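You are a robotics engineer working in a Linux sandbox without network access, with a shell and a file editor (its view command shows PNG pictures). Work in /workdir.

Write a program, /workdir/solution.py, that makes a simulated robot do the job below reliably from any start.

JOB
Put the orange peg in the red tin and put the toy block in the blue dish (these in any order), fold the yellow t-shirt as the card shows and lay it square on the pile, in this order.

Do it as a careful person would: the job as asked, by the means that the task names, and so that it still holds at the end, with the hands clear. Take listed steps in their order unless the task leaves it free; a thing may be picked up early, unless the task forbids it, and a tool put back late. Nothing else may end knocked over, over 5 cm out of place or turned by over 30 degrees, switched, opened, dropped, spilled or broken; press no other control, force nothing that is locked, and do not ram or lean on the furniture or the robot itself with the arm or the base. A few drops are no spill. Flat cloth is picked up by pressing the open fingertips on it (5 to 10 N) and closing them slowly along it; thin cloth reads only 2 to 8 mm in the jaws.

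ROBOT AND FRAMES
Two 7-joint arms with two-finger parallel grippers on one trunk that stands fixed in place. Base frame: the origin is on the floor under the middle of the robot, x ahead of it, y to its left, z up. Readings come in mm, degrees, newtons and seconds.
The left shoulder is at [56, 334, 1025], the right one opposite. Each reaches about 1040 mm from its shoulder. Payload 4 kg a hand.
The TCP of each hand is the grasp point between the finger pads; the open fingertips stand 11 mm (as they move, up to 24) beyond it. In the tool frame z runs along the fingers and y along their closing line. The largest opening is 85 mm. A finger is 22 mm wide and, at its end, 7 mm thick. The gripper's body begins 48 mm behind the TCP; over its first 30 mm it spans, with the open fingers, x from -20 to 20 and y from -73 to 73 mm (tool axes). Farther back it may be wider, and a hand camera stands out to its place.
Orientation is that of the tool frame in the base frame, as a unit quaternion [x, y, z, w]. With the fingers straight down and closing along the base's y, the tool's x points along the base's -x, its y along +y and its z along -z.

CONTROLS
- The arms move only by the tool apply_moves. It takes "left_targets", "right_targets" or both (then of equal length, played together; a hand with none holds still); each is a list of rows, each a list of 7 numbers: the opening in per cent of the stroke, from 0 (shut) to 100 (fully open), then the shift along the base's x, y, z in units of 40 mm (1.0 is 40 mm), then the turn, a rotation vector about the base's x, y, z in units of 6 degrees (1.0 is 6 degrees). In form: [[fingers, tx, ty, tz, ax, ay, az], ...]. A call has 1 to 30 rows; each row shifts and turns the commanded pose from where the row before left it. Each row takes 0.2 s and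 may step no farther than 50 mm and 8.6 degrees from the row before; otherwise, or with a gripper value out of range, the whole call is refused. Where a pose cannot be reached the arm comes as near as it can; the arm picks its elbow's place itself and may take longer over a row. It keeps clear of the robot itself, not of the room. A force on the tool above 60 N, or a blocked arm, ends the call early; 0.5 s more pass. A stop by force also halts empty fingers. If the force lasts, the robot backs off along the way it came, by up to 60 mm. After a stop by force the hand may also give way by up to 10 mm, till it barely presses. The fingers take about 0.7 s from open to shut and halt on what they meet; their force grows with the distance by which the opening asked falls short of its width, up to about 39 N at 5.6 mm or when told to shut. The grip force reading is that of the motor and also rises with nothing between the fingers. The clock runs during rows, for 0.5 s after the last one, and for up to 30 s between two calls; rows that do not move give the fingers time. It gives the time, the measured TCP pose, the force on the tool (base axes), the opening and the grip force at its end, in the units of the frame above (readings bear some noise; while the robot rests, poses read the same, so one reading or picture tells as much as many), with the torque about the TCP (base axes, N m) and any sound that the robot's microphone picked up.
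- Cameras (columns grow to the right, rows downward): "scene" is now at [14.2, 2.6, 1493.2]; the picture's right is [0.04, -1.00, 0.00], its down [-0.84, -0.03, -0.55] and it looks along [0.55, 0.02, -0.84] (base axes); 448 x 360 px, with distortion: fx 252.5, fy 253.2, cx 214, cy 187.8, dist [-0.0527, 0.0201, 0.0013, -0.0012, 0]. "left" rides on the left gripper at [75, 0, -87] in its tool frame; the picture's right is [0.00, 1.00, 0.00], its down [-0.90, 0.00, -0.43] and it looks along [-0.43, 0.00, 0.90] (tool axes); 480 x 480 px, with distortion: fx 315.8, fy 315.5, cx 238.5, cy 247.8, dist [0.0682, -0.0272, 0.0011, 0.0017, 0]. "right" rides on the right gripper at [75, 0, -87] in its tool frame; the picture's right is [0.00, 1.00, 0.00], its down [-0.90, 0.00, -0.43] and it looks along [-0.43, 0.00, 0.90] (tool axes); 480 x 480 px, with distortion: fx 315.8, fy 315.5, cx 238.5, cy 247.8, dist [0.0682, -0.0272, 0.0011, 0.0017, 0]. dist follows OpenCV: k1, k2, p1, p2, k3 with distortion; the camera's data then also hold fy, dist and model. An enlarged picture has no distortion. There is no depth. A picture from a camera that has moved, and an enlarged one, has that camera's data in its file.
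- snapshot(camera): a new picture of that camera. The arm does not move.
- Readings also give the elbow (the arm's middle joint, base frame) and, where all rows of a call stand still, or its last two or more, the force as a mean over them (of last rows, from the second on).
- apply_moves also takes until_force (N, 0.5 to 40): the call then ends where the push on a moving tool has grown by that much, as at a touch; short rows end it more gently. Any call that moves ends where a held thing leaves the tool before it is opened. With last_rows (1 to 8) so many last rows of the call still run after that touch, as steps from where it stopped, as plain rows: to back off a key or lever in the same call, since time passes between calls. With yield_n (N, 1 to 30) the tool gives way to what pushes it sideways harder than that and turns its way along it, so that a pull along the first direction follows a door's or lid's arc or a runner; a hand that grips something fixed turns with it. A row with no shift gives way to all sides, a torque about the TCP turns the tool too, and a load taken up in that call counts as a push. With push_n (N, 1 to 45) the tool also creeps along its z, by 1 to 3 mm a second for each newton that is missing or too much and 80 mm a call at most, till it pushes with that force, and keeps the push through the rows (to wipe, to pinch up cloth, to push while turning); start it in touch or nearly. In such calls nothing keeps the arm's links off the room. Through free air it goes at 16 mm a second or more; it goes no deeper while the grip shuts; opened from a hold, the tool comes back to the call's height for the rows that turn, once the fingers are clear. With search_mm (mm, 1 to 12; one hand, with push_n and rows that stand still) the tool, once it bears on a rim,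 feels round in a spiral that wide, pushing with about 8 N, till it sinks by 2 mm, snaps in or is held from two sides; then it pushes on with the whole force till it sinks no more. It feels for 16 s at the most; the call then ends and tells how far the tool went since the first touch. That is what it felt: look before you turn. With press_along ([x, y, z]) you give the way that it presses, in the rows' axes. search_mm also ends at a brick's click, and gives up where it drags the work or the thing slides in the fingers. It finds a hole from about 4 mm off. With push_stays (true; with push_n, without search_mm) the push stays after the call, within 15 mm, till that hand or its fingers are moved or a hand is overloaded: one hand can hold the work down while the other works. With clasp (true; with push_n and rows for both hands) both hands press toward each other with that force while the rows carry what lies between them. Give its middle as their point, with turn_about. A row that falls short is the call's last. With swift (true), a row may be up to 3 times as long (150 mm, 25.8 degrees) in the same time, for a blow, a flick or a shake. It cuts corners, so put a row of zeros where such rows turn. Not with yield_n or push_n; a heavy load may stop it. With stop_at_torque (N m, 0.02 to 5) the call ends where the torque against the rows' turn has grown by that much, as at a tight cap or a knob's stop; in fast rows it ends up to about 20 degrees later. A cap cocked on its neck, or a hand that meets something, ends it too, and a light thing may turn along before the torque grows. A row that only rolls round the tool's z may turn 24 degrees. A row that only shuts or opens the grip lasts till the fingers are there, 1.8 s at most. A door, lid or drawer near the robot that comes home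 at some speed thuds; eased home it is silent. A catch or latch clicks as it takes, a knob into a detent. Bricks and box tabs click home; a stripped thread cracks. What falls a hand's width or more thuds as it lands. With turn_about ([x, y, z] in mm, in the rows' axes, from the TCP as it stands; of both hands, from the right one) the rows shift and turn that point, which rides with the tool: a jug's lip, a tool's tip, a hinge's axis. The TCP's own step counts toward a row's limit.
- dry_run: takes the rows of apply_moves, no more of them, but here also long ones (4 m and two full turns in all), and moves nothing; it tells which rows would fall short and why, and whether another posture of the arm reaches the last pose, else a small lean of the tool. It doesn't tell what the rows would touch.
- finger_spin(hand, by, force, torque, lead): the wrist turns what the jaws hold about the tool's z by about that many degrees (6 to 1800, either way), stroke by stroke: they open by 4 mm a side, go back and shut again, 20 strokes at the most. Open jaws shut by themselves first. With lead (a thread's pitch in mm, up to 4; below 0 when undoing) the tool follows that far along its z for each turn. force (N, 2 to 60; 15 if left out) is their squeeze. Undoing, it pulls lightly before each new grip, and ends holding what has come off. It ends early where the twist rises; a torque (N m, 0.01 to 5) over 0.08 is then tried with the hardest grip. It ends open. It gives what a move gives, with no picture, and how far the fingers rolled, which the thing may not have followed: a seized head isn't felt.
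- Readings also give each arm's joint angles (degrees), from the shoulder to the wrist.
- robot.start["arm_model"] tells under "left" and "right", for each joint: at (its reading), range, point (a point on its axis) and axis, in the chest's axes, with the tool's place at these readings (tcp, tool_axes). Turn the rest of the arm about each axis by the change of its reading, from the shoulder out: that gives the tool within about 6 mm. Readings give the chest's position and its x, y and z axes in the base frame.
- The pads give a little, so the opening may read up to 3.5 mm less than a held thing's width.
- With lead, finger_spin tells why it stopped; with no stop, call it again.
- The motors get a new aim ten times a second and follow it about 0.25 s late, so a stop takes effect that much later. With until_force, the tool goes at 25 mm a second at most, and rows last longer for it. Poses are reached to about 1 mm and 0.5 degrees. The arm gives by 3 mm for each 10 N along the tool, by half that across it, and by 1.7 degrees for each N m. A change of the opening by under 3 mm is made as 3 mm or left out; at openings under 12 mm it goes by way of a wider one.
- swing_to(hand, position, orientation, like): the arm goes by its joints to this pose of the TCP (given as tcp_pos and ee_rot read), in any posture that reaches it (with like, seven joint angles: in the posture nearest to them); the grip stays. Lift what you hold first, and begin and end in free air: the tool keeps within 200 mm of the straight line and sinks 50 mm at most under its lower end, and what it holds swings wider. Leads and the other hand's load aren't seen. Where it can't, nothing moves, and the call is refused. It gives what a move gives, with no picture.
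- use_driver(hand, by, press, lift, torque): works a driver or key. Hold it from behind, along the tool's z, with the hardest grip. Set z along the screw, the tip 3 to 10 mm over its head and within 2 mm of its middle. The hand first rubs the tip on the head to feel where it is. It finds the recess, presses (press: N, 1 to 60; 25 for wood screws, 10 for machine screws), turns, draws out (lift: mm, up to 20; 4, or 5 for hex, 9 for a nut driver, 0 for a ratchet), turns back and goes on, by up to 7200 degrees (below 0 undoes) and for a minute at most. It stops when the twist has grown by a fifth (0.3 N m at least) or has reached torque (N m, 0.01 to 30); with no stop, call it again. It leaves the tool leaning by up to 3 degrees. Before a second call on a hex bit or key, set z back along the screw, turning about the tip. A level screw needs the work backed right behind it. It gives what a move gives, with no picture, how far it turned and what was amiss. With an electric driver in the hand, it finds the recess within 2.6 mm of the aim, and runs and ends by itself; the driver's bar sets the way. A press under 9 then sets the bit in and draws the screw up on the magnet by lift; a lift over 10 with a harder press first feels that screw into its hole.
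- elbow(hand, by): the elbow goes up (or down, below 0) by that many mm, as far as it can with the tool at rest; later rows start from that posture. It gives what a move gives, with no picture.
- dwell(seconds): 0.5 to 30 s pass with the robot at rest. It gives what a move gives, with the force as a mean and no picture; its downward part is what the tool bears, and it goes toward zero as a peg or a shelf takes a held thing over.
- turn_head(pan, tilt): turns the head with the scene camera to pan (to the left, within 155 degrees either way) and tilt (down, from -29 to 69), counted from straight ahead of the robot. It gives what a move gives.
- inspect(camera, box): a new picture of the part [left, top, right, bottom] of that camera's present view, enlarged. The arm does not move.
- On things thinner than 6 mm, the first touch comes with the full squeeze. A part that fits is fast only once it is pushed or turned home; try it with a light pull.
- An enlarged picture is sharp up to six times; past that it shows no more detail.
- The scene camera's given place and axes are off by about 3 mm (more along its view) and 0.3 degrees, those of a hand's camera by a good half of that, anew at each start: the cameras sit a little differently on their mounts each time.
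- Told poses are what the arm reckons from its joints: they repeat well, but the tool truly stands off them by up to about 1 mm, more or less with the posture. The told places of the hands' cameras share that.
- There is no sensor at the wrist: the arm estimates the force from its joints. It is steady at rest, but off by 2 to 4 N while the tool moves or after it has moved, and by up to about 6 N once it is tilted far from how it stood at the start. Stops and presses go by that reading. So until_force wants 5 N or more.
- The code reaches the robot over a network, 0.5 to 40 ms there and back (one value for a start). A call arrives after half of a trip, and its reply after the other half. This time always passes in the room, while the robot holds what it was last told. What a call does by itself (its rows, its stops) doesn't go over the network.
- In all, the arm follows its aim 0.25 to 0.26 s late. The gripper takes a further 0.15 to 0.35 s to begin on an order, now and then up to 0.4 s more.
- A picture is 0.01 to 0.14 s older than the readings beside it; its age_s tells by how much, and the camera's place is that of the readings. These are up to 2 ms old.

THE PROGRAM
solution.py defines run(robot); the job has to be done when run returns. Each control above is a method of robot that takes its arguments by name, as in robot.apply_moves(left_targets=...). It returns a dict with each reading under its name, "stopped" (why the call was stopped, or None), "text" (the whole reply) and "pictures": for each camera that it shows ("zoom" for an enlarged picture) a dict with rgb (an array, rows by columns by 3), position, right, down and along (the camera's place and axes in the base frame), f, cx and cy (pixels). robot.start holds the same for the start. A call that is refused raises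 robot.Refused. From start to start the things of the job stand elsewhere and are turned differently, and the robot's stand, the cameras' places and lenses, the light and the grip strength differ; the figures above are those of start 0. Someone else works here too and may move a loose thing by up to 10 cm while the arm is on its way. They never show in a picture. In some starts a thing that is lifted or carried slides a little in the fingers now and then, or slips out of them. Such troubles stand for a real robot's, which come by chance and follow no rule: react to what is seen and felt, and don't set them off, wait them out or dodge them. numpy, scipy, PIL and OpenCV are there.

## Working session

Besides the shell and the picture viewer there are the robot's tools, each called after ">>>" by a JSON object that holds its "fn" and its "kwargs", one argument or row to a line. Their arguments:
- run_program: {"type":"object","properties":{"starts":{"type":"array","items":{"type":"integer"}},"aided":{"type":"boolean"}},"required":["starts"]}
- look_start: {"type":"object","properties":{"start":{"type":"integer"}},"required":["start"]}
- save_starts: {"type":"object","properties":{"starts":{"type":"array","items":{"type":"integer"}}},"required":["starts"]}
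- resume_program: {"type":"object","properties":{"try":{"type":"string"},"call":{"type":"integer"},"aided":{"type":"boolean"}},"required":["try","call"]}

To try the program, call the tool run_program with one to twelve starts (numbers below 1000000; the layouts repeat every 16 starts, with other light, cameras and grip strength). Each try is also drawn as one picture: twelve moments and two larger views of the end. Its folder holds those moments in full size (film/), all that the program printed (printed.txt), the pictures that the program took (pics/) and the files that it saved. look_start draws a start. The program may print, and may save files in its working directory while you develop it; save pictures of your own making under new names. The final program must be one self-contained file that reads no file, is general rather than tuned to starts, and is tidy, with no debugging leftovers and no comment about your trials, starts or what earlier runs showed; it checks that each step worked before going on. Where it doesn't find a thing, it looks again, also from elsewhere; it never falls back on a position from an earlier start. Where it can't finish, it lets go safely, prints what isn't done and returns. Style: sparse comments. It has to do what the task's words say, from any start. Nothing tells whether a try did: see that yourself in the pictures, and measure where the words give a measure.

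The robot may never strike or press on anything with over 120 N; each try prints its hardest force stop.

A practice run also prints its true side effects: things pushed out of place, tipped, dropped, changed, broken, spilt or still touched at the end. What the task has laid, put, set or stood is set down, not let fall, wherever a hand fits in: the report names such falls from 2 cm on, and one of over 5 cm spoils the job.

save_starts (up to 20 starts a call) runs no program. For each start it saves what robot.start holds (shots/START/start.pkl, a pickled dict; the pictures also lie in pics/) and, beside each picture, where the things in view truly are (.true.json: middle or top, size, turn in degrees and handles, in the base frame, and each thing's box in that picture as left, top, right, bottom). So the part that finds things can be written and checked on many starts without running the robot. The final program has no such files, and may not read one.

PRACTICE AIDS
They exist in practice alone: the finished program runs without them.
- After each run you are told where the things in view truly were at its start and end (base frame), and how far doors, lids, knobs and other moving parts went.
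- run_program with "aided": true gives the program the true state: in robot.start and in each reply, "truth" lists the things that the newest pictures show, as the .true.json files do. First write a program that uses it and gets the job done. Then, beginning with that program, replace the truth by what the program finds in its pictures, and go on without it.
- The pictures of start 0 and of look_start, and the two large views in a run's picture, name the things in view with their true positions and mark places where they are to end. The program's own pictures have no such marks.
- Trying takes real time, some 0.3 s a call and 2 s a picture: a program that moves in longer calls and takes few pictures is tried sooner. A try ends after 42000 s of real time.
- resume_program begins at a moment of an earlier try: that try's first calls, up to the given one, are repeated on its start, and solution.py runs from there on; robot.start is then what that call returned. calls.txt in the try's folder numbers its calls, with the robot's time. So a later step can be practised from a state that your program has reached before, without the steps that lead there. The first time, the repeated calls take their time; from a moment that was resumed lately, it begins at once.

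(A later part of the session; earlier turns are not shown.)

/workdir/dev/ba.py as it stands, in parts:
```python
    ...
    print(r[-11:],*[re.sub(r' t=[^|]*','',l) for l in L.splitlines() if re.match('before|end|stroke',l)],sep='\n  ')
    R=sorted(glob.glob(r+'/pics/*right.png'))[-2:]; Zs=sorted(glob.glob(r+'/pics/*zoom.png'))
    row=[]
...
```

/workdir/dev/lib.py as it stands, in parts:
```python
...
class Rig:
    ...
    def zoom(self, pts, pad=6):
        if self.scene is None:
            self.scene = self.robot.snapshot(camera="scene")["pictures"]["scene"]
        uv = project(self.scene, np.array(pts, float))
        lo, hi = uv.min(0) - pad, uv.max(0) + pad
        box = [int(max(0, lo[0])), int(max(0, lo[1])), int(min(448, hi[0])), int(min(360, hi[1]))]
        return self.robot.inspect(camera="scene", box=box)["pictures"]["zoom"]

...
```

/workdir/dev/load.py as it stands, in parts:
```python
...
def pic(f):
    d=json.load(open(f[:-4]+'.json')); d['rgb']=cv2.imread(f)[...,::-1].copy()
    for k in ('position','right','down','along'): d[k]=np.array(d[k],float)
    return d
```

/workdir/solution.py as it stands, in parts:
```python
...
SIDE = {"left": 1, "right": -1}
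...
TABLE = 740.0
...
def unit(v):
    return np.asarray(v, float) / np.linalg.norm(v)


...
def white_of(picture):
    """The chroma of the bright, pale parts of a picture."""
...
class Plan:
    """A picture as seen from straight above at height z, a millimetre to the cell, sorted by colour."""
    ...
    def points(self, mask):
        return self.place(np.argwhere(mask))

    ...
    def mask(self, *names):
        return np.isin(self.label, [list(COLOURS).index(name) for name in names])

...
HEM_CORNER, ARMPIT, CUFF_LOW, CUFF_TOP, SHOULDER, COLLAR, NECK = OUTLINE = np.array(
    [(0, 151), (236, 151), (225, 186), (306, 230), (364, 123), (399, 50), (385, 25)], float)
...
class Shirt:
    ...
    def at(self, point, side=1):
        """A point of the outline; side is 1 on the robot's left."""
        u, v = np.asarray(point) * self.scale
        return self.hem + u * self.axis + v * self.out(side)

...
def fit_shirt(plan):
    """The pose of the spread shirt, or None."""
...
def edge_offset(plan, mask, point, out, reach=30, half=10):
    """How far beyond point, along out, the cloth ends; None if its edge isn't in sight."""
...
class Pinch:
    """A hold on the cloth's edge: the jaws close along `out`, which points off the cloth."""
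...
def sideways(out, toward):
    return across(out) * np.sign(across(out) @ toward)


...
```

```bash
cd /workdir && cat parts/a.py parts/b.py
```

```text
"""Put the peg in the tin and the block in the dish, then fold the t-shirt on to the pile."""
from contextlib import suppress
from dataclasses import dataclass, replace

import cv2
import numpy as np
from scipy import ndimage, optimize
from scipy.spatial.transform import Rotation

SIDE = {"left": 1, "right": -1}
X, Y, Z = np.eye(3)
STILL = np.zeros(3)
TABLE = 740.0
CLOTH = TABLE + 3
VESSEL_FLOOR = 4.0
NEAREST = 380.0
FINGERTIP = np.array([0, 0, 24.0])
MM_PER_PERCENT = 0.85
REACH = 708
POSTURE = [-35, 20, -5, 92, 2, 68, 30]


class Trouble(Exception):
    """A step that could not be done."""


# Geometry

def unit(v):
    return np.asarray(v, float) / np.linalg.norm(v)


def level(p, z=0.0):
    return np.array([p[0], p[1], z], float)


def across(v):
    return np.cross(Z, v)


def heading(degrees):
    return np.array([np.cos(np.radians(degrees)), np.sin(np.radians(degrees)), 0])


def bearing(v):
    return np.degrees(np.arctan2(v[1], v[0]))


def turn(axis, degrees):
    return Rotation.from_rotvec(unit(axis) * degrees, degrees=True)


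def attitude(facing, lean=0.0, tilt=0.0, toward=X):
    """Fingers down with the camera on the `facing` side, swung that way by lean and `toward` by tilt."""
    facing = unit(level(facing))
    down = Rotation.from_matrix(np.stack([facing, np.cross(-Z, facing), -Z], 1))
    return turn(np.cross(-Z, toward), tilt) * turn(np.cross(-Z, facing), lean) * down


def stretch(hand, tip, rot):
    """Distance from the shoulder to the wrist with the fingertips at tip."""
    return np.linalg.norm(tip - rot.apply([0, 0, 334]) - [56, 334 * SIDE[hand], 1025])


def least_lean(hand, tip, facing, least=0, tilt=0.0, toward=X):
    """The smallest lean with which the hand gets to tip."""
    leans = np.arange(least, 66.0)
    spans = np.array([stretch(hand, tip, attitude(facing, a, tilt, toward)) for a in leans])
    return leans[np.argmax(spans < REACH)] if spans.min() < REACH else leans[spans.argmin()]


# Motion

class Rig:
    """The robot, moved by waypoints of its fingertips."""

    def __init__(self, robot):
        self.robot = robot
        self.now = robot.start
        self.gap = {hand: min(85.0, self.width(hand)) for hand in SIDE}
        self.scene = None

    def rot(self, hand):
        return Rotation.from_quat(self.now[hand + "_ee_rot"])

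    def tip(self, hand):
        return self.now[hand + "_tcp_pos"] + self.rot(hand).apply(FINGERTIP)

    def width(self, hand):
        return self.now[hand + "_gripper_width"]

    def force(self, hand):
        return np.array(self.now[hand + "_ft_force"])

    def holds(self, *hands):
        return all(self.gap[hand] == 0 and self.width(hand) > 1.1 for hand in hands)

    def send(self, rows, **options):
        """rows: hand -> [(opening in mm, shift, turn in degrees)]. True if they all ran."""
        targets = {hand + "_targets": [[float(min(100, gap / MM_PER_PERCENT)), *map(float, shift / 40),
                                        *map(float, spin / 6)] for gap, shift, spin in own]
                   for hand, own in rows.items()}
        self.now = self.robot.apply_moves(**targets, **options)
        self.gap.update({hand: own[-1][0] for hand, own in rows.items()})
        return not self.now["stopped"] and "out of reach" not in self.now["text"]

    def move(self, paths, step=45.0, **options):
        """paths: hand -> equally many (tip, rotation or None). True if the hands got there."""
        rows = {hand: [] for hand in paths}
        at = {hand: (self.tip(hand), self.rot(hand)) for hand in paths}
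        for goals in zip(*paths.values()):
            legs = {}
            for hand, (tip, rot) in zip(paths, goals):
                tip0, rot0 = at[hand]
                rot = rot0 if rot is None else rot
                shift = tip - rot.apply(FINGERTIP) - tip0 + rot0.apply(FINGERTIP)
                legs[hand] = shift, (rot * rot0.inv()).as_rotvec(degrees=True)
                at[hand] = tip, rot
            n = max(int(max(np.linalg.norm(shift) / step, np.linalg.norm(spin) / 8)) + 1
                    for shift, spin in legs.values())
            for hand, (shift, spin) in legs.items():
                rows[hand] += [(self.gap[hand], shift / n, spin / n)] * n
        count = len(next(iter(rows.values())))
        return all(self.send({hand: own[i:i + 30] for hand, own in rows.items()}, **options)
                   for i in range(0, count, 30))

    def go(self, paths, step=45.0):
        """Like move, for moves that have to arrive."""
        if not self.move(paths, step):
            if max(np.linalg.norm(self.tip(hand) - path[-1][0]) for hand, path in paths.items()) > 8:
                raise Trouble("an arm could not make its move")

    def shift(self, shifts, step=45.0, **options):
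        return self.move({hand: [(self.tip(hand) + by, None)] for hand, by in shifts.items()}, step, **options)

    def jaws(self, gaps, rows=1, **options):
        return self.send({hand: [(gap, STILL, STILL)] * rows for hand, gap in gaps.items()}, **options)

    def shake(self, *hands):
        """Brisk strokes up and down, which free cloth that clings to a finger."""
        strokes = [(40, Z * rise, STILL) for rise in (-25, 0, 55, 0, -55, 0, 55)]
        self.send({hand: strokes for hand in hands}, swift=True)

    def travel(self, goals, height=TABLE + 140):
        """Through free air to hand -> (tip, rotation), the camera turning by way of the far side."""
        paths = {}
        for hand, (tip, rot) in goals.items():
            here = self.tip(hand)
            start, end = level(here, max(here[2], height)), level(tip, max(tip[2], height))
            first, last = (bearing(r.apply(X)) for r in (self.rot(hand), rot))
            half = (rot * self.rot(hand).inv()).as_rotvec() / 2
            middle = Rotation.from_rotvec(half) * self.rot(hand)
            if abs(first - last) > 150:
                middle = attitude(heading((first + last) / 2))
            paths[hand] = [(within_reach(hand, start, self.rot(hand)), None),
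                           (within_reach(hand, (start + end) / 2, middle), middle),
                           (within_reach(hand, end, rot), rot), (tip, rot)]
        self.go(paths)

    def park(self, *hands):
        goals = {hand: rest_pose(hand) for hand in hands or SIDE}
        goals = {hand: pose for hand, pose in goals.items() if np.linalg.norm(self.tip(hand) - pose[0]) > 15}
        try:
            if goals:
                self.travel(goals)
        except Trouble:
            if self.now["stopped"]:
                raise
        for hand, (tip, _) in goals.items():
            if (np.abs(np.subtract(self.now[hand + "_joint angles"], POSTURE)).max() > 65
                    or np.linalg.norm(self.tip(hand) - tip) > 15):
                note(self, f"q {hand} {np.round(self.now[hand + '_joint angles'])}")
                self.unwind(hand)

    def unwind(self, hand):
        """To the resting place in the usual posture, whatever the wrist's present turn."""
        tip, rot = rest_pose(hand)
        self.shift({hand: Z * max(0, tip[2] - self.tip(hand)[2])})
        try:
            self.now = self.robot.swing_to(hand=hand, position=(tip - rot.apply(FINGERTIP)).tolist(),
                                           orientation=rot.as_quat().tolist(), like=POSTURE)
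        except self.robot.Refused:
            self.travel({hand: (tip, rot)})

    def snapshot(self, camera):
        return self.robot.snapshot(camera=camera)["pictures"][camera]

    def survey(self, middle, half):
        """An enlarged scene picture of a square of the table."""
        corners = [level(middle, z) + [dx, dy, 0] for dx in (-half, half) for dy in (-half, half)
                   for z in (TABLE, TABLE + 60)]
        pixels = project(self.scene, np.array(corners))
        size = self.scene["rgb"].shape[1::-1]
        box = np.r_[np.clip(pixels.min(0), 0, size), np.clip(pixels.max(0) + 1, 0, size)]
        return self.robot.inspect(camera="scene", box=[int(v) for v in box])["pictures"]["zoom"]


def rest_pose(hand):
    return np.array([430, 560 * SIDE[hand], TABLE + 230]), attitude(X)


def within_reach(hand, tip, rot):
    """tip, drawn level toward or away from the shoulder as far as the arm needs."""
    for _ in range(40):
        span = stretch(hand, tip, rot)
        if 270 < span < 715:
            break
        out = unit(level(tip - rot.apply([0, 0, 334]) - [56, 334 * SIDE[hand], 0]))
        tip = tip + out * (5 if span <= 270 else -5)
    return tip


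# Seeing

# Log ratios (red/green, green/blue) against the white of the table.
COLOURS = {"table": [(0, 0)], "shirt": [(0.24, 0.81), (0.28, 1.1)], "red": [(0.93, 0.11), (1.3, 0.2)],
           "orange": [(0.58, 0.55), (0.75, 0.85)], "green": [(-0.32, 0.2)], "blue": [(-0.42, -0.32), (-0.8, -0.43)],
           "wood": [(0.1, 0.3)], "letter": [(-0.3, 0.55)]}


def project(picture, points):
    d = points - np.asarray(picture["position"])
    depth = np.maximum(d @ picture["along"], 1)
    x, y = d @ picture["right"] / depth, d @ picture["down"] / depth
    if "dist" in picture:
        k1, k2, p1, p2, k3 = picture["dist"]
        r = x * x + y * y
        s = 1 + np.minimum(r, 2.5) * (k1 + np.minimum(r, 2.5) * (k2 + np.minimum(r, 2.5) * k3))
        x, y = x * s + 2 * p1 * x * y + p2 * (r + 2 * x * x), y * s + p1 * (r + 2 * y * y) + 2 * p2 * x * y
    return np.stack([picture["f"] * x + picture["cx"], picture.get("fy", picture["f"]) * y + picture["cy"]], -1)


def chroma(rgb):
    log = np.log(rgb.astype(np.float32) + 3)
    return log[..., :2] - log[..., 1:]


def white_of(picture):
    """The chroma of the bright, pale parts of a picture."""
    rgb = cv2.blur(picture["rgb"], (5, 5)).reshape(-1, 3)
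    tint, light = chroma(rgb), rgb.mean(1)
    pale = (np.linalg.norm(tint - (0.03, 0.07), axis=1) < 0.2) & (light > 60) & (rgb.max(1) < 250)
    if pale.mean() < 0.02:
        return np.array([0.03, 0.07])
    return np.median(tint[pale & (light >= np.median(light[pale]))], axis=0)


class Plan:
    """A picture as seen from straight above at height z, a millimetre to the cell, sorted by colour."""

    def __init__(self, picture, middle, half, z=CLOTH):
        self.corner, self.z = np.round(middle[:2]) - half, z
        cells = np.moveaxis(np.indices((2 * half + 1,) * 2), 0, -1)
        pixels = project(picture, self.place(cells)).astype(np.float32)
        self.seen = ((pixels >= 1) & (pixels <= np.array(picture["rgb"].shape[1::-1]) - 2)).all(-1)
        self.rgb = cv2.remap(cv2.GaussianBlur(picture["rgb"], (0, 0), 0.8), pixels, None, cv2.INTER_LINEAR)
        self.tint = chroma(self.rgb) - white_of(picture)
        far = [np.min([np.linalg.norm(self.tint - c, axis=-1) for c in shades], 0) for shades in COLOURS.values()]
        self.dark = self.rgb.max(-1) < 45
        self.label = np.where(self.seen & ~self.dark, np.argmin(far, 0), -1)

    def place(self, cells):
        return np.concatenate([cells + self.corner, np.full(cells.shape[:-1] + (1,), self.z)], -1)

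    def points(self, mask):
        return self.place(np.argwhere(mask))

    def sample(self, grid, points):
        return ndimage.map_coordinates(grid.astype(np.float32), np.moveaxis(points[..., :2] - self.corner, -1, 0),
                                       order=1)

    def mask(self, *names):
        return np.isin(self.label, [list(COLOURS).index(name) for name in names])

    def shirt(self):
        """The yellow shirt with its print."""
        found = blobs(self.mask("shirt"), 2)
        if not found:
            return np.zeros_like(self.seen)
        rim = morph(found[0], cv2.MORPH_DILATE, 4) & (self.tint[..., 1] > 0.33) & (self.label >= 0)
        return ndimage.binary_fill_holes(morph(found[0] | rim, cv2.MORPH_CLOSE, 4))


def morph(mask, operation, radius):
    disc = cv2.getStructuringElement(cv2.MORPH_ELLIPSE, (2 * radius + 1,) * 2)
    return cv2.morphologyEx(mask.astype(np.uint8), operation, disc) > 0


def blobs(mask, radius):
    """The parts of a mask that are thicker than a disc, the largest first."""
    labels, count = ndimage.label(morph(mask, cv2.MORPH_OPEN, radius))
    areas = np.bincount(labels.ravel(), minlength=count + 1)[1:]
    return [labels == i + 1 for i in np.argsort(-areas)[:12] if areas[i] > 150]


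@dataclass
class Box:
    middle: np.ndarray
    axis: np.ndarray
    length: float
    width: float

    def corners(self):
        return np.array([self.middle + i * self.length / 2 * self.axis + j * self.width / 2 * across(self.axis)
                         for i, j in ((1, 1), (1, -1), (-1, -1), (-1, 1))])

    def distance(self, points):
        d = np.abs((points - self.middle) @ np.stack([self.axis, across(self.axis)], 1))
        return np.linalg.norm(np.maximum(d - (self.length / 2, self.width / 2), 0), axis=-1)

    def along(self, direction):
        """The same box, with the side nearest to a direction as its axis."""
        quarters = int(round((bearing(direction) - bearing(self.axis)) / 90))
        sizes = (self.width, self.length) if quarters % 2 else (self.length, self.width)
        return Box(self.middle, heading(bearing(self.axis) + 90 * quarters), *sizes)


def box_round(points):
    middle, (a, b), angle = cv2.minAreaRect(points[:, :2].astype(np.float32))
    return Box(level(middle, points[0, 2]), heading(angle if a >= b else angle + 90), max(a, b), min(a, b))


@dataclass
class Kind:
    """What a thing looks like: its colours, its height and the limits of its outline."""
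    name: str
    colours: tuple
    height: float
    lengths: tuple
    widths: tuple


PEG = Kind("orange peg", ("orange",), 17, (55, 115), (12, 55))
BLOCK = Kind("toy block", ("wood", "letter"), 32, (24, 75), (22, 60))
TIN = Kind("red tin", ("red",), 40, (95, 200), (90, 180))
DISH = Kind("blue dish", ("blue",), 20, (75, 150), (65, 130))


def find(kind, picture, middle, half, floor=TABLE):
    """The outline of a thing in a picture, or None."""
    plan = Plan(picture, middle, half, floor + kind.height / 2)
    mask = plan.mask(*kind.colours)
    for other in {"green", "shirt", "red"} - set(kind.colours):
        mask &= ~morph(morph(plan.mask(other), cv2.MORPH_OPEN, 10), cv2.MORPH_DILATE, 3)
    mask = morph(morph(mask, cv2.MORPH_OPEN, 1), cv2.MORPH_CLOSE, 8 if kind is PEG else 3)
    shirt, found = plan.shirt(), []
    for blob in blobs(mask, 8 if kind is BLOCK else 2):
        box = box_round(plan.points(blob))
        filled = ndimage.binary_fill_holes(blob).sum() / (box.length * box.width)
        fits = kind.lengths[0] < box.length < kind.lengths[1] and kind.widths[0] < box.width < kind.widths[1]
        ring = morph(blob, cv2.MORPH_DILATE, 14) & ~morph(blob, cv2.MORPH_DILATE, 5)
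        distinct = (kind is not BLOCK or plan.mask("letter", "green")[blob].mean() > 0.02
                    or plan.mask("table", "blue")[ring].mean() > 0.7 and plan.tint[blob, 0].mean() > 0.15)
        if fits and distinct and filled > 0.5 and shirt[blob].mean() < 0.5 and box.middle[0] > NEAREST:
            found.append(box)
    return min(found, key=lambda box: np.linalg.norm(level(box.middle - middle)), default=None)


def rim_error(vessel, picture, box, facing):
    """How far a vessel's far and side rims are from its outline; the hand hides the near one."""
    plan, box = Plan(picture, box.middle, 130, TABLE + vessel.height), box.along(facing)
    found = blobs(morph(plan.mask(*vessel.colours), cv2.MORPH_CLOSE, 3), 1)
    if not found:
        return np.inf
    own = (plan.points(found[0]) - box.middle) @ np.stack([box.axis, across(box.axis)], 1)
    return np.abs([own[:, 0].max() - box.length / 2, own[:, 1].max() - box.width / 2,
                   own[:, 1].min() + box.width / 2]).max()


def find_pile(picture, middle, half, z):
    """The top of the pile, if it lies at height z."""
    plan = Plan(picture, middle, half, z)
    for blob in blobs(morph(plan.mask("green"), cv2.MORPH_CLOSE, 3), 8):
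        box = box_round(plan.points(blob)).along(X)
        if min(box.length, box.width) > 120:
            return box
    return None


def table_edge(picture, inside):
    """How far ahead the table begins, given a point near its front."""
    plan = Plan(picture, inside, 250, TABLE)
    light = np.log(plan.rgb.astype(np.float32) + 10)
    change = np.abs(ndimage.gaussian_filter1d(light, 1.5, axis=0, order=1)).sum(-1)
    profile = np.percentile(change, 30, axis=1)[150:245]
    peaks = np.flatnonzero((profile == ndimage.maximum_filter1d(profile, 7)) & (profile > 0.3 * profile.max()))
    return plan.corner[0] + 150 + peaks[-1]


# Half of a t-shirt's outline: from the hem along the shirt, and out from its middle.
HEM_CORNER, ARMPIT, CUFF_LOW, CUFF_TOP, SHOULDER, COLLAR, NECK = OUTLINE = np.array(
    [(0, 151), (236, 151), (225, 186), (306, 230), (364, 123), (399, 50), (385, 25)], float)


@dataclass
class Shirt:
    hem: np.ndarray
    axis: np.ndarray
    scale: np.ndarray
    match: float = 0.0
    face_up: bool = False

    def at(self, point, side=1):
        """A point of the outline; side is 1 on the robot's left."""
        u, v = np.asarray(point) * self.scale
        return self.hem + u * self.axis + v * self.out(side)

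    def out(self, side):
        return across(self.axis) * np.sign(self.axis[0]) * side

    def collar_fallen(self):
        return self.scale[0] < 0.925 and self.match < 0.935

    def outline(self):
        return np.array([self.at(p) for p in OUTLINE] + [self.at(p, -1) for p in OUTLINE[::-1]])


def fit_shirt(plan):
    """The pose of the spread shirt, or None."""
    mask = plan.shirt()
    if mask.sum() < 40000:
        return None
    centre = plan.points(mask).mean(0)

    def placed(p):
        axis = heading(p[2])
        return Shirt(centre + [p[0], p[1], 0] - 200 * axis, axis, 1 + np.array(p[3:]) / 200)

    def misfit(p):
        drawn = np.zeros(mask.shape, np.uint8)
        cv2.fillPoly(drawn, [np.int32((placed(p).outline()[:, :2] - plan.corner)[:, ::-1] * 16)], 1, shift=4)
        return np.count_nonzero(drawn ^ mask) / np.count_nonzero(mask)

    guess = np.array(min(([0, 0, a, 0, 0] for a in range(0, 360, 10)), key=misfit), float)
    best = optimize.minimize(misfit, guess, method="Nelder-Mead", options={
        "initial_simplex": guess + np.r_[np.zeros((1, 5)), 6 * np.eye(5)], "xatol": 0.2, "fatol": 1e-3})
    return replace(placed(best.x), match=1 - best.fun, face_up=(plan.mask("red") & mask).sum() > 800)


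def edge_offset(plan, mask, point, out, reach=30, half=10):
    """How far beyond point, along out, the cloth ends; None if its edge isn't in sight."""
    steps = np.arange(-reach, reach + 1.0)
    grid = point + steps[:, None, None] * out + np.arange(-half, half + 1.0)[:, None] * across(out)
    cloth = plan.sample(mask, grid) > 0.5
    clear = plan.sample(plan.seen & ~plan.dark, grid) > 0.5
    ends = [np.flatnonzero(line)[-1] for line in cloth.T if line.any()]
    ends = [steps[i] + 0.5 for i in ends if i < len(steps) - 4 and clear[i + 4].mean() > 0.5]
    return float(np.median(ends)) if len(ends) > half else None
```

```bash
cd /workdir && ls; ls -d */063* ; ls */063*/ | head -30; cat dev/story.py dev/grid.py dev/rep.sh dev/sub.py
```

```text
dev
parts
pics
runs
shots
solution.py
start0
runs/063_start83
runs/063_start84
runs/063_start85
runs/063_start86
runs/063_start87
runs/063_start88
runs/063_start89
runs/063_start90
runs/063_start91
runs/063_start92
runs/063_start93
runs/063_start94
runs/063_start83/:
calls.txt
film
film.png
pics
printed.txt
solution.py

runs/063_start84/:
calls.txt
film
film.png
pics
printed.txt
solution.py

runs/063_start85/:
calls.txt
film
film.png
pics
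printed.txt
solution.py

runs/063_start86/:
calls.txt
film
film.png
pics
printed.txt
import sys,re; sys.path[:0]=['/workdir/dev','/workdir']
from load import *
from solution import *
# usage: story.py RUN starts...: every picture of the shirt on the table, as plans
rows=[]
for s in sys.argv[2:]:
    r=f'/workdir/runs/{sys.argv[1]}_start{s}'; row=[]
    for f in sorted(glob.glob(r+'/pics/*.png')):
        p=pic(f)
        if int(f.split('/')[-1][:3])<90 or not ('zoom' in f or ('right' in f and p['position'][2]>1020)): continue
        plan=Plan(p,np.array([600,20,0.]),260); m=plan.shirt()
        if m.sum()<22000: continue
        c=plan.points(m).mean(0); im=Plan(p,np.array([590,c[1],0]),215).rgb[::-1,::-1,::-1][:,45:-45].copy()
        im=cv2.resize(cv2.convertScaleAbs(im,alpha=min(2,225/max(1,np.percentile(im[...,2],97)))),(173,219),interpolation=cv2.INTER_AREA)
        cv2.putText(im,s+' '+f.split('/')[-1][:5],(4,14),0,.45,(255,0,255),1); row.append(im)
    while len(row)%9: row.append(row[0]*0)
    rows+=[np.hstack(row[i:i+9]) for i in range(0,len(row),9)]
cv2.imwrite('/tmp/a.png',np.vstack(rows))
import sys,glob,cv2,numpy as np
# usage: grid.py RUN pattern picks cols width [crop l,t,r,b fractions]
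run,pat,picks,cols,W=sys.argv[1:6]; cols=int(cols); W=int(W)
crop=[float(v) for v in sys.argv[6].split(',')] if len(sys.argv)>6 else [0,0,1,1]
ims=[]
for r in [r for k in run.split(',') for r in sorted(glob.glob(f'/workdir/runs/{k}'+('' if 'start' in k else '*')),key=lambda r:int(r.split('start')[-1]))]:
    fs=[f for f in sorted(glob.glob(r+f'/pics/*{pat}*.png')) if not f.split('/')[-1].startswith('000')]
    for i in map(int,picks.split(',')):
        im=cv2.imread(fs[i]) if -len(fs)<=i<len(fs) else np.zeros((358,448,3),np.uint8); h,w=im.shape[:2]
        im=im[int(crop[1]*h):int(crop[3]*h),int(crop[0]*w):int(crop[2]*w)]
        im=cv2.convertScaleAbs(im,alpha=min(2,225/max(1,np.percentile(im[...,2],97))))
        im=cv2.resize(im,(W,int(W*im.shape[0]/im.shape[1])),interpolation=cv2.INTER_CUBIC)
        cv2.putText(im,r.split('start')[-1],(4,14),0,0.55,(255,0,255),2); ims.append(im)
H=max(i.shape[0] for i in ims); ims=[cv2.copyMakeBorder(i,0,H-i.shape[0],0,0,0) for i in ims]
while len(ims)%cols: ims.append(ims[0]*0)
cv2.imwrite('/tmp/a.png',np.vstack([np.hstack(ims[i:i+cols]) for i in range(0,len(ims),cols)]))
#!/bin/bash
cd /workdir; dev/lg.sh $1 '^variant|^strip|^bundle|MISS|NOT|BACK|AGAIN|TROUBLE|!!|^before' ${2:-200} x | sed -E 's/(strip|bundle) [^;]*, ([0-9]+)\.[0-9]* ?, ([0-9]+)\.[0-9]* ;/\2x\3;/g; s/variant /v/' > /tmp/l.txt
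python3 dev/fin.py $1 | sed -E 's/^[^ ]*start//; s/out near.far.right.left//; s/ pile.*//; s/size //; s/ x /x/' > /tmp/f.txt; paste -d' ' /tmp/l.txt <(cut -d' ' -f2- /tmp/f.txt) | tr -s ' '; python3 dev/strip.py $1; python3 -c "
import cv2,numpy as np
a,b=cv2.imread('/tmp/a.png'),cv2.imread('/tmp/b.png')
cv2.imwrite('/tmp/a.png',np.vstack([a,cv2.copyMakeBorder(b,0,0,0,a.shape[1]-b.shape[1],0)]))"
def sub(f,a,b):
    f='/workdir/parts/'+f+'.py'; s=open(f).read(); assert s.count(a)==1,(f,a,s.count(a)); open(f,'w').write(s.replace(a,b))
def between(f,a,b,new):
    f='/workdir/parts/'+f+'.py'; s=open(f).read(); assert s.count(a)==1,(f,a,s.count(a)); i=s.index(a); j=s.index(b,i) if b else len(s); open(f,'w').write(s[:i]+new+s[j:])
```

```bash
cd /workdir && ls runs/063_start83/pics | grep png | tr '\n' ' '; cat dev/load.py; python3 - <<'E'
import cv2,numpy as np,glob
r='/workdir/runs/063_start83/pics/'
ims=[cv2.imread(glob.glob(r+n+'*.png')[0]) for n in ('084','085')]
z=sorted(f for f in glob.glob(r+'*zoom.png') if int(f.split('/')[-1][:3])<84)[-2]
im=cv2.imread(z); im=cv2.resize(im,(int(480*im.shape[1]/im.shape[0]),480))
cv2.imwrite('/tmp/a.png',np.hstack(ims+[im]))
E
```

```text
000_left.png 000_right.png 000_scene.png 002_scene.png 009_zoom.png 010_zoom.png 011_zoom.png 013_left.png 016_left.png 019_left.png 027_left.png 036_left.png 037_left.png 039_zoom.png 040_zoom.png 041_zoom.png 044_right.png 046_right.png 050_right.png 057_right.png 066_right.png 067_right.png 070_zoom.png 072_right.png 075_right.png 077_zoom.png 078_zoom.png 079_zoom.png 084_left.png 085_right.png 092_zoom.png 097_left.png 098_right.png 104_zoom.png 109_left.png 110_right.png 116_zoom.png import sys,json,cv2,numpy as np,glob
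sys.path.insert(0,'/workdir')
def pic(f):
    d=json.load(open(f[:-4]+'.json')); d['rgb']=cv2.imread(f)[...,::-1].copy()
    for k in ('position','right','down','along'): d[k]=np.array(d[k],float)
    return d
```

View /tmp/a.png

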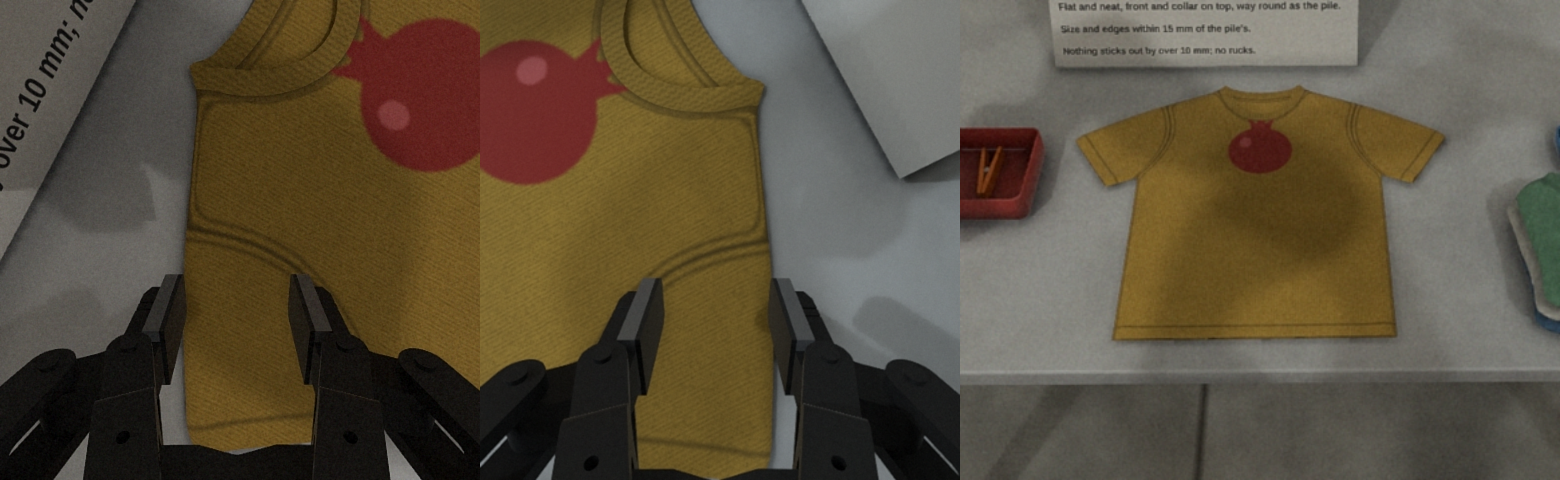

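```bash
cd /workdir && cat > /tmp/t.py <<'E'
import sys; sys.path[:0]=['/workdir/dev','/workdir']
from load import *
from solution import *
r='/workdir/runs/063_start83/pics/'
shirt=fit_shirt(Plan(pic(r+'078_zoom.png'),np.array([630,40,TABLE]),330)); print(shirt)
ims=[]
for (hand,side),f in zip(SIDE.items(),('084_left','085_right')):
    inward = unit(shirt.at(SHOULDER, side) - shirt.at(CUFF_TOP, side))
    p = Pinch(shirt.at(SHOULDER, side) - 35 * inward, sideways(inward, shirt.axis), inward, 20, depth=34, tilt=3)
    P=pic(r+f+'.png'); plan=Plan(P,p.edge,90)
    print(hand,edge_offset(plan, plan.shirt(), p.edge + 8 * p.facing, p.out), white_of(P), np.median(P['rgb'].max(-1)))
    for s in range(-10,31,4):
        q=p.edge+8*p.facing+s*p.out; i,j=np.round(q[:2]-plan.corner).astype(int); print(s,plan.rgb[i,j],plan.label[i,j],end='; ')
    print()
    ims+= [plan.rgb[...,::-1]*1, np.dstack([plan.shirt()*255,plan.dark*255,plan.mask('shirt')*255]).astype(np.uint8)]
cv2.imwrite('/tmp/a.png',cv2.resize(np.hstack(ims),None,fx=1.5,fy=1.5))
E
python3 /tmp/t.py
```

```text
Shirt(hem=array([475.4118852 ,  52.89368662, 743.        ]), axis=array([0.99996088, 0.00884527, 0.        ]), scale=array([0.97851896, 0.98824496]), match=np.float64(0.9757713663058545), face_up=np.True_)
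left None [0.03243542 0.05770826] 83.0
-10 [83 61 23] 1; -6 [81 63 23] 1; -2 [81 60 21] 1; 2 [80 60 23] 1; 6 [87 65 24] 1; 10 [73 53 18] 1; 14 [61 47 21] 1; 18 [24 20 17] -1; 22 [47 45 41] 0; 26 [48 45 41] 0; 30 [101  97  94] 0; 
right None [-0.0350914  0.       ] 107.0
-10 [105  85  36] 1; -6 [102  82  35] 1; -2 [106  87  39] 1; 2 [104  85  36] 1; 6 [100  81  34] 1; 10 [95 77 33] 1; 14 [89 73 32] 1; 18 [39 38 32] -1; 22 [66 69 69] 0; 26 [66 69 69] 0; 30 [105 110 111] 0; 
```

View /tmp/a.png

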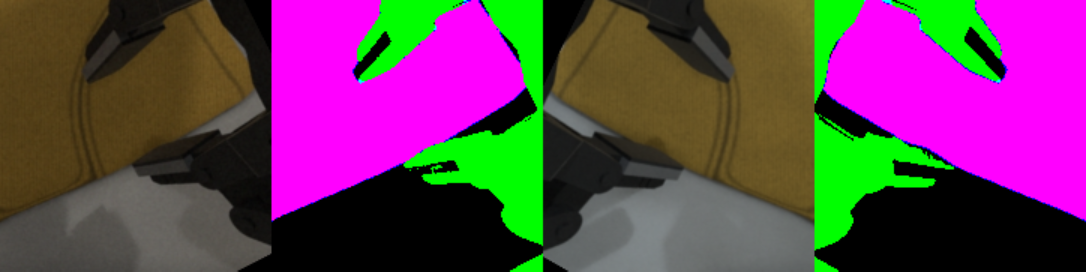

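```bash
cd /workdir && cat > dev/laid.py <<'E'
import sys,re; sys.path[:0]=['/workdir/dev','/workdir']
from load import *
from solution import *
# usage: laid.py RUNS [cols]: the shirt just after the turn-over
ims=[]
for r in [r for k in sys.argv[1].split(',') for r in sorted(glob.glob(f'/workdir/runs/{k}'+('' if 'start' in k else '*')),key=lambda r:int(r.split('start')[-1]))]:
    for f in sorted(glob.glob(r+'/pics/*zoom.png')):
        p=pic(f); plan=Plan(p,np.array([600,20,0.]),330); m=plan.shirt()
        if m.sum()<80000 or (plan.mask('red')&m).sum()>800: continue
        s=fit_shirt(plan); c=plan.points(m); 
        im=Plan(p,np.array([600,c[:,1].mean(),0]),250).rgb[::-1,::-1,::-1][20:-10].copy()
        im=cv2.resize(cv2.convertScaleAbs(im,alpha=min(2.5,225/max(1,np.percentile(im[...,2],97)))),(260,244),interpolation=cv2.INTER_AREA)
        cv2.putText(im,r.split('start')[-1]+f' {s.match:.3f} {s.scale[0]:.2f} {s.scale[1]:.2f}',(4,12),0,.45,(255,0,255),1); ims.append(im); break
cols=int(sys.argv[2]) if len(sys.argv)>2 else 6
while len(ims)%cols: ims.append(ims[0]*0)
cv2.imwrite('/tmp/a.png',np.vstack([np.hstack(ims[i:i+cols]) for i in range(0,len(ims),cols)]))
E
python3 dev/laid.py 063,060
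```

```text
(no output)
```

View /tmp/a.png

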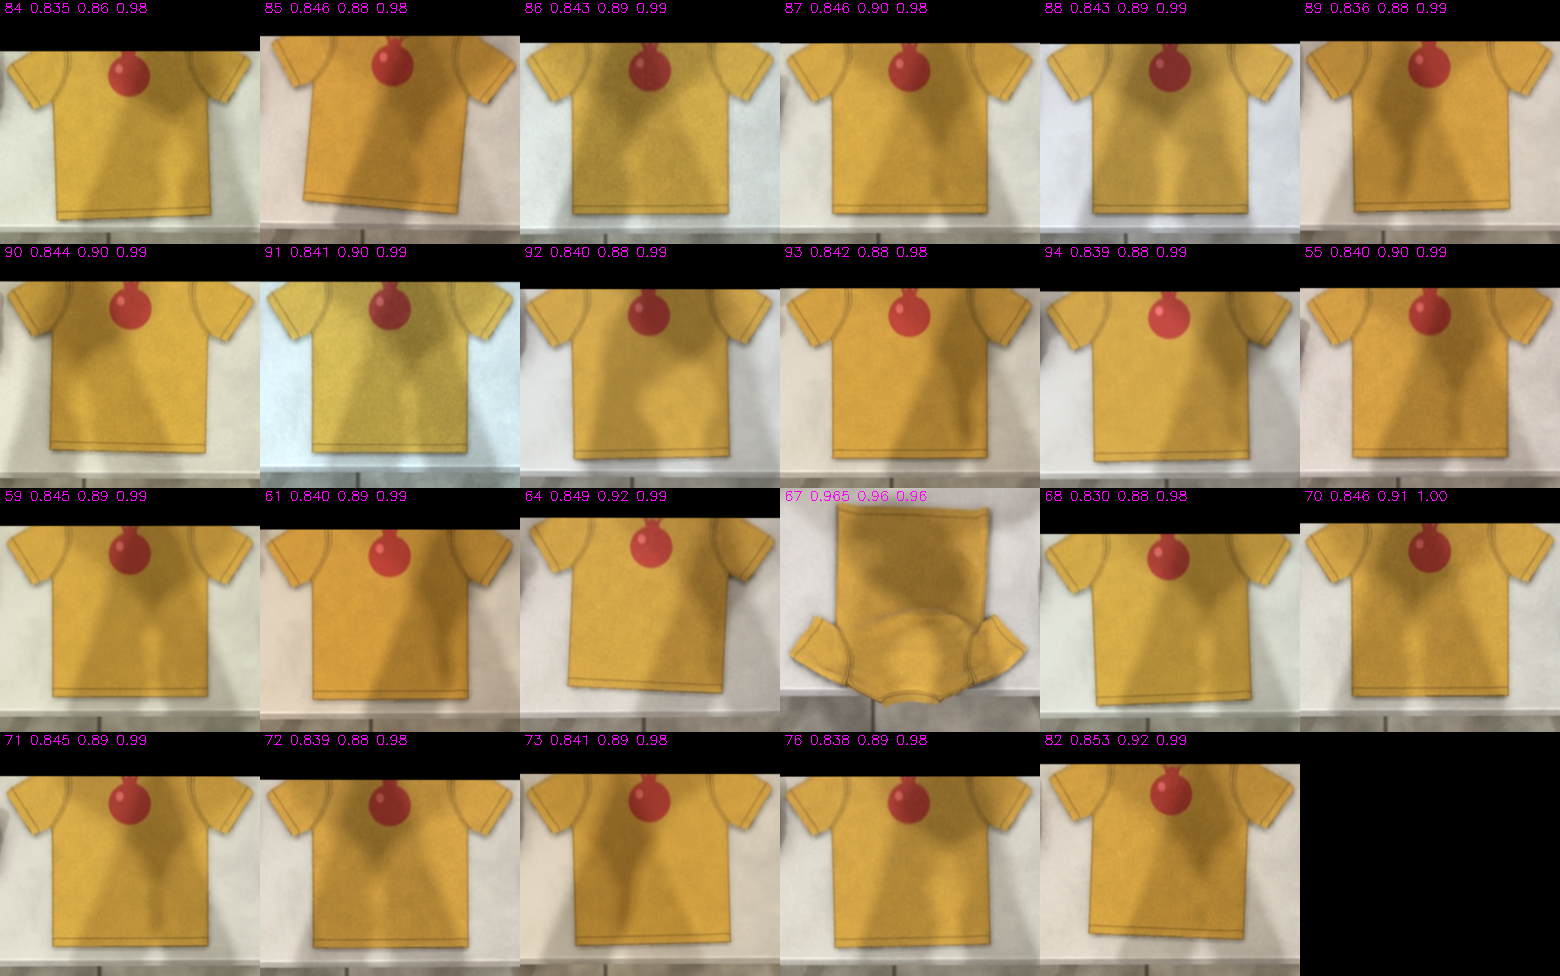

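```bash
cd /workdir && sed -i "s/(plan.mask('red')&m).sum()>800/(plan.mask('red')\&morph(m,cv2.MORPH_DILATE,25)).sum()>2500/" dev/laid.py && python3 dev/laid.py 063,060
```

```text
(no output)
```

View /tmp/a.png

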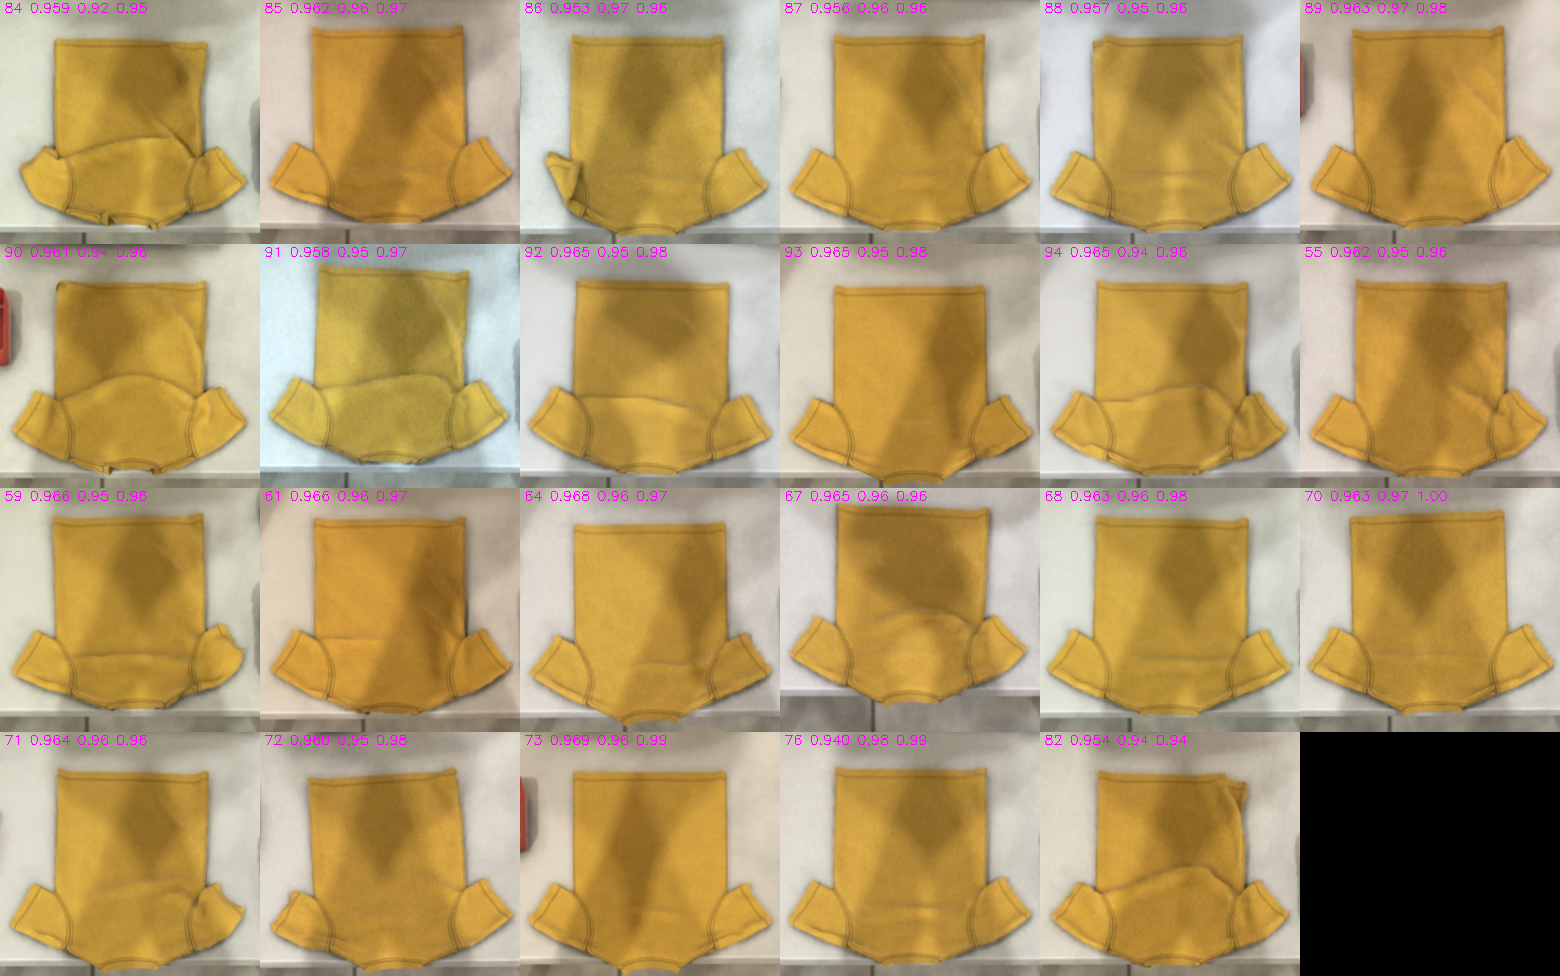

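```bash
cd /workdir && python3 dev/story.py 063 84 86 91; ls runs/063_start91/pics | grep png | tr '\n' ' '; sed -n 135,175p runs/063_start91/calls.txt | cut -c1-150
```

```text
000_left.png 000_right.png 000_scene.png 002_scene.png 009_zoom.png 010_zoom.png 011_zoom.png 013_left.png 016_left.png 019_left.png 026_left.png 035_left.png 036_left.png 039_zoom.png 040_zoom.png 041_zoom.png 043_right.png 046_right.png 049_right.png 056_right.png 065_right.png 066_right.png 069_zoom.png 071_right.png 074_right.png 076_zoom.png 077_zoom.png 078_zoom.png 083_left.png 084_right.png 101_zoom.png 102_zoom.png 107_left.png 119_zoom.png 124_left.png 136_zoom.png 137_zoom.png 141_right.png 153_zoom.png 158_right.png 169_zoom.png 174_right.png 185_zoom.png 187_right.png 203_right.png 214_left.png 215_right.png 223_right.png 225_zoom.png 227_right.png 230_right.png 239_zoom.png 243_zoom.png 245_zoom.png 247_zoom.png 251_zoom.png 253_zoom.png 255_zoom.png 257_zoom.png 259_zoom.png 265_right.png 275_right.png 135 198.9 s apply_moves
136 201.3 s apply_moves
137 202.4 s apply_moves
138 203.7 s apply_moves
139 205.6 s apply_moves
140 210.3 s apply_moves
141 210.3 s inspect
142 213.4 s apply_moves
143 214.5 s apply_moves
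144 216.5 s apply_moves
145 216.5 s snapshot
146 217.9 s apply_moves
147 219.2 s apply_moves
148 221.1 s apply_moves
149 221.8 s apply_moves
150 226.2 s apply_moves
151 227.5 s apply_moves
152 228.8 s apply_moves
153 230.7 s apply_moves
154 234.8 s apply_moves
155 234.8 s inspect
156 238.5 s apply_moves
157 238.5 s snapshot
158 242.5 s apply_moves
159 243.4 s apply_moves
160 244.7 s apply_moves
161 245.9 s apply_moves
162 247.2 s apply_moves
163 249.2 s apply_moves
164 249.9 s apply_moves
165 250.9 s apply_moves
166 252.0 s apply_moves
167 253.7 s apply_moves
168 255.6 s apply_moves
169 259.4 s apply_moves
170 261.7 s apply_moves
171 261.7 s snapshot
172 265.8 s apply_moves
173 266.9 s apply_moves
174 268.2 s apply_moves
175 269.5 s apply_moves
```

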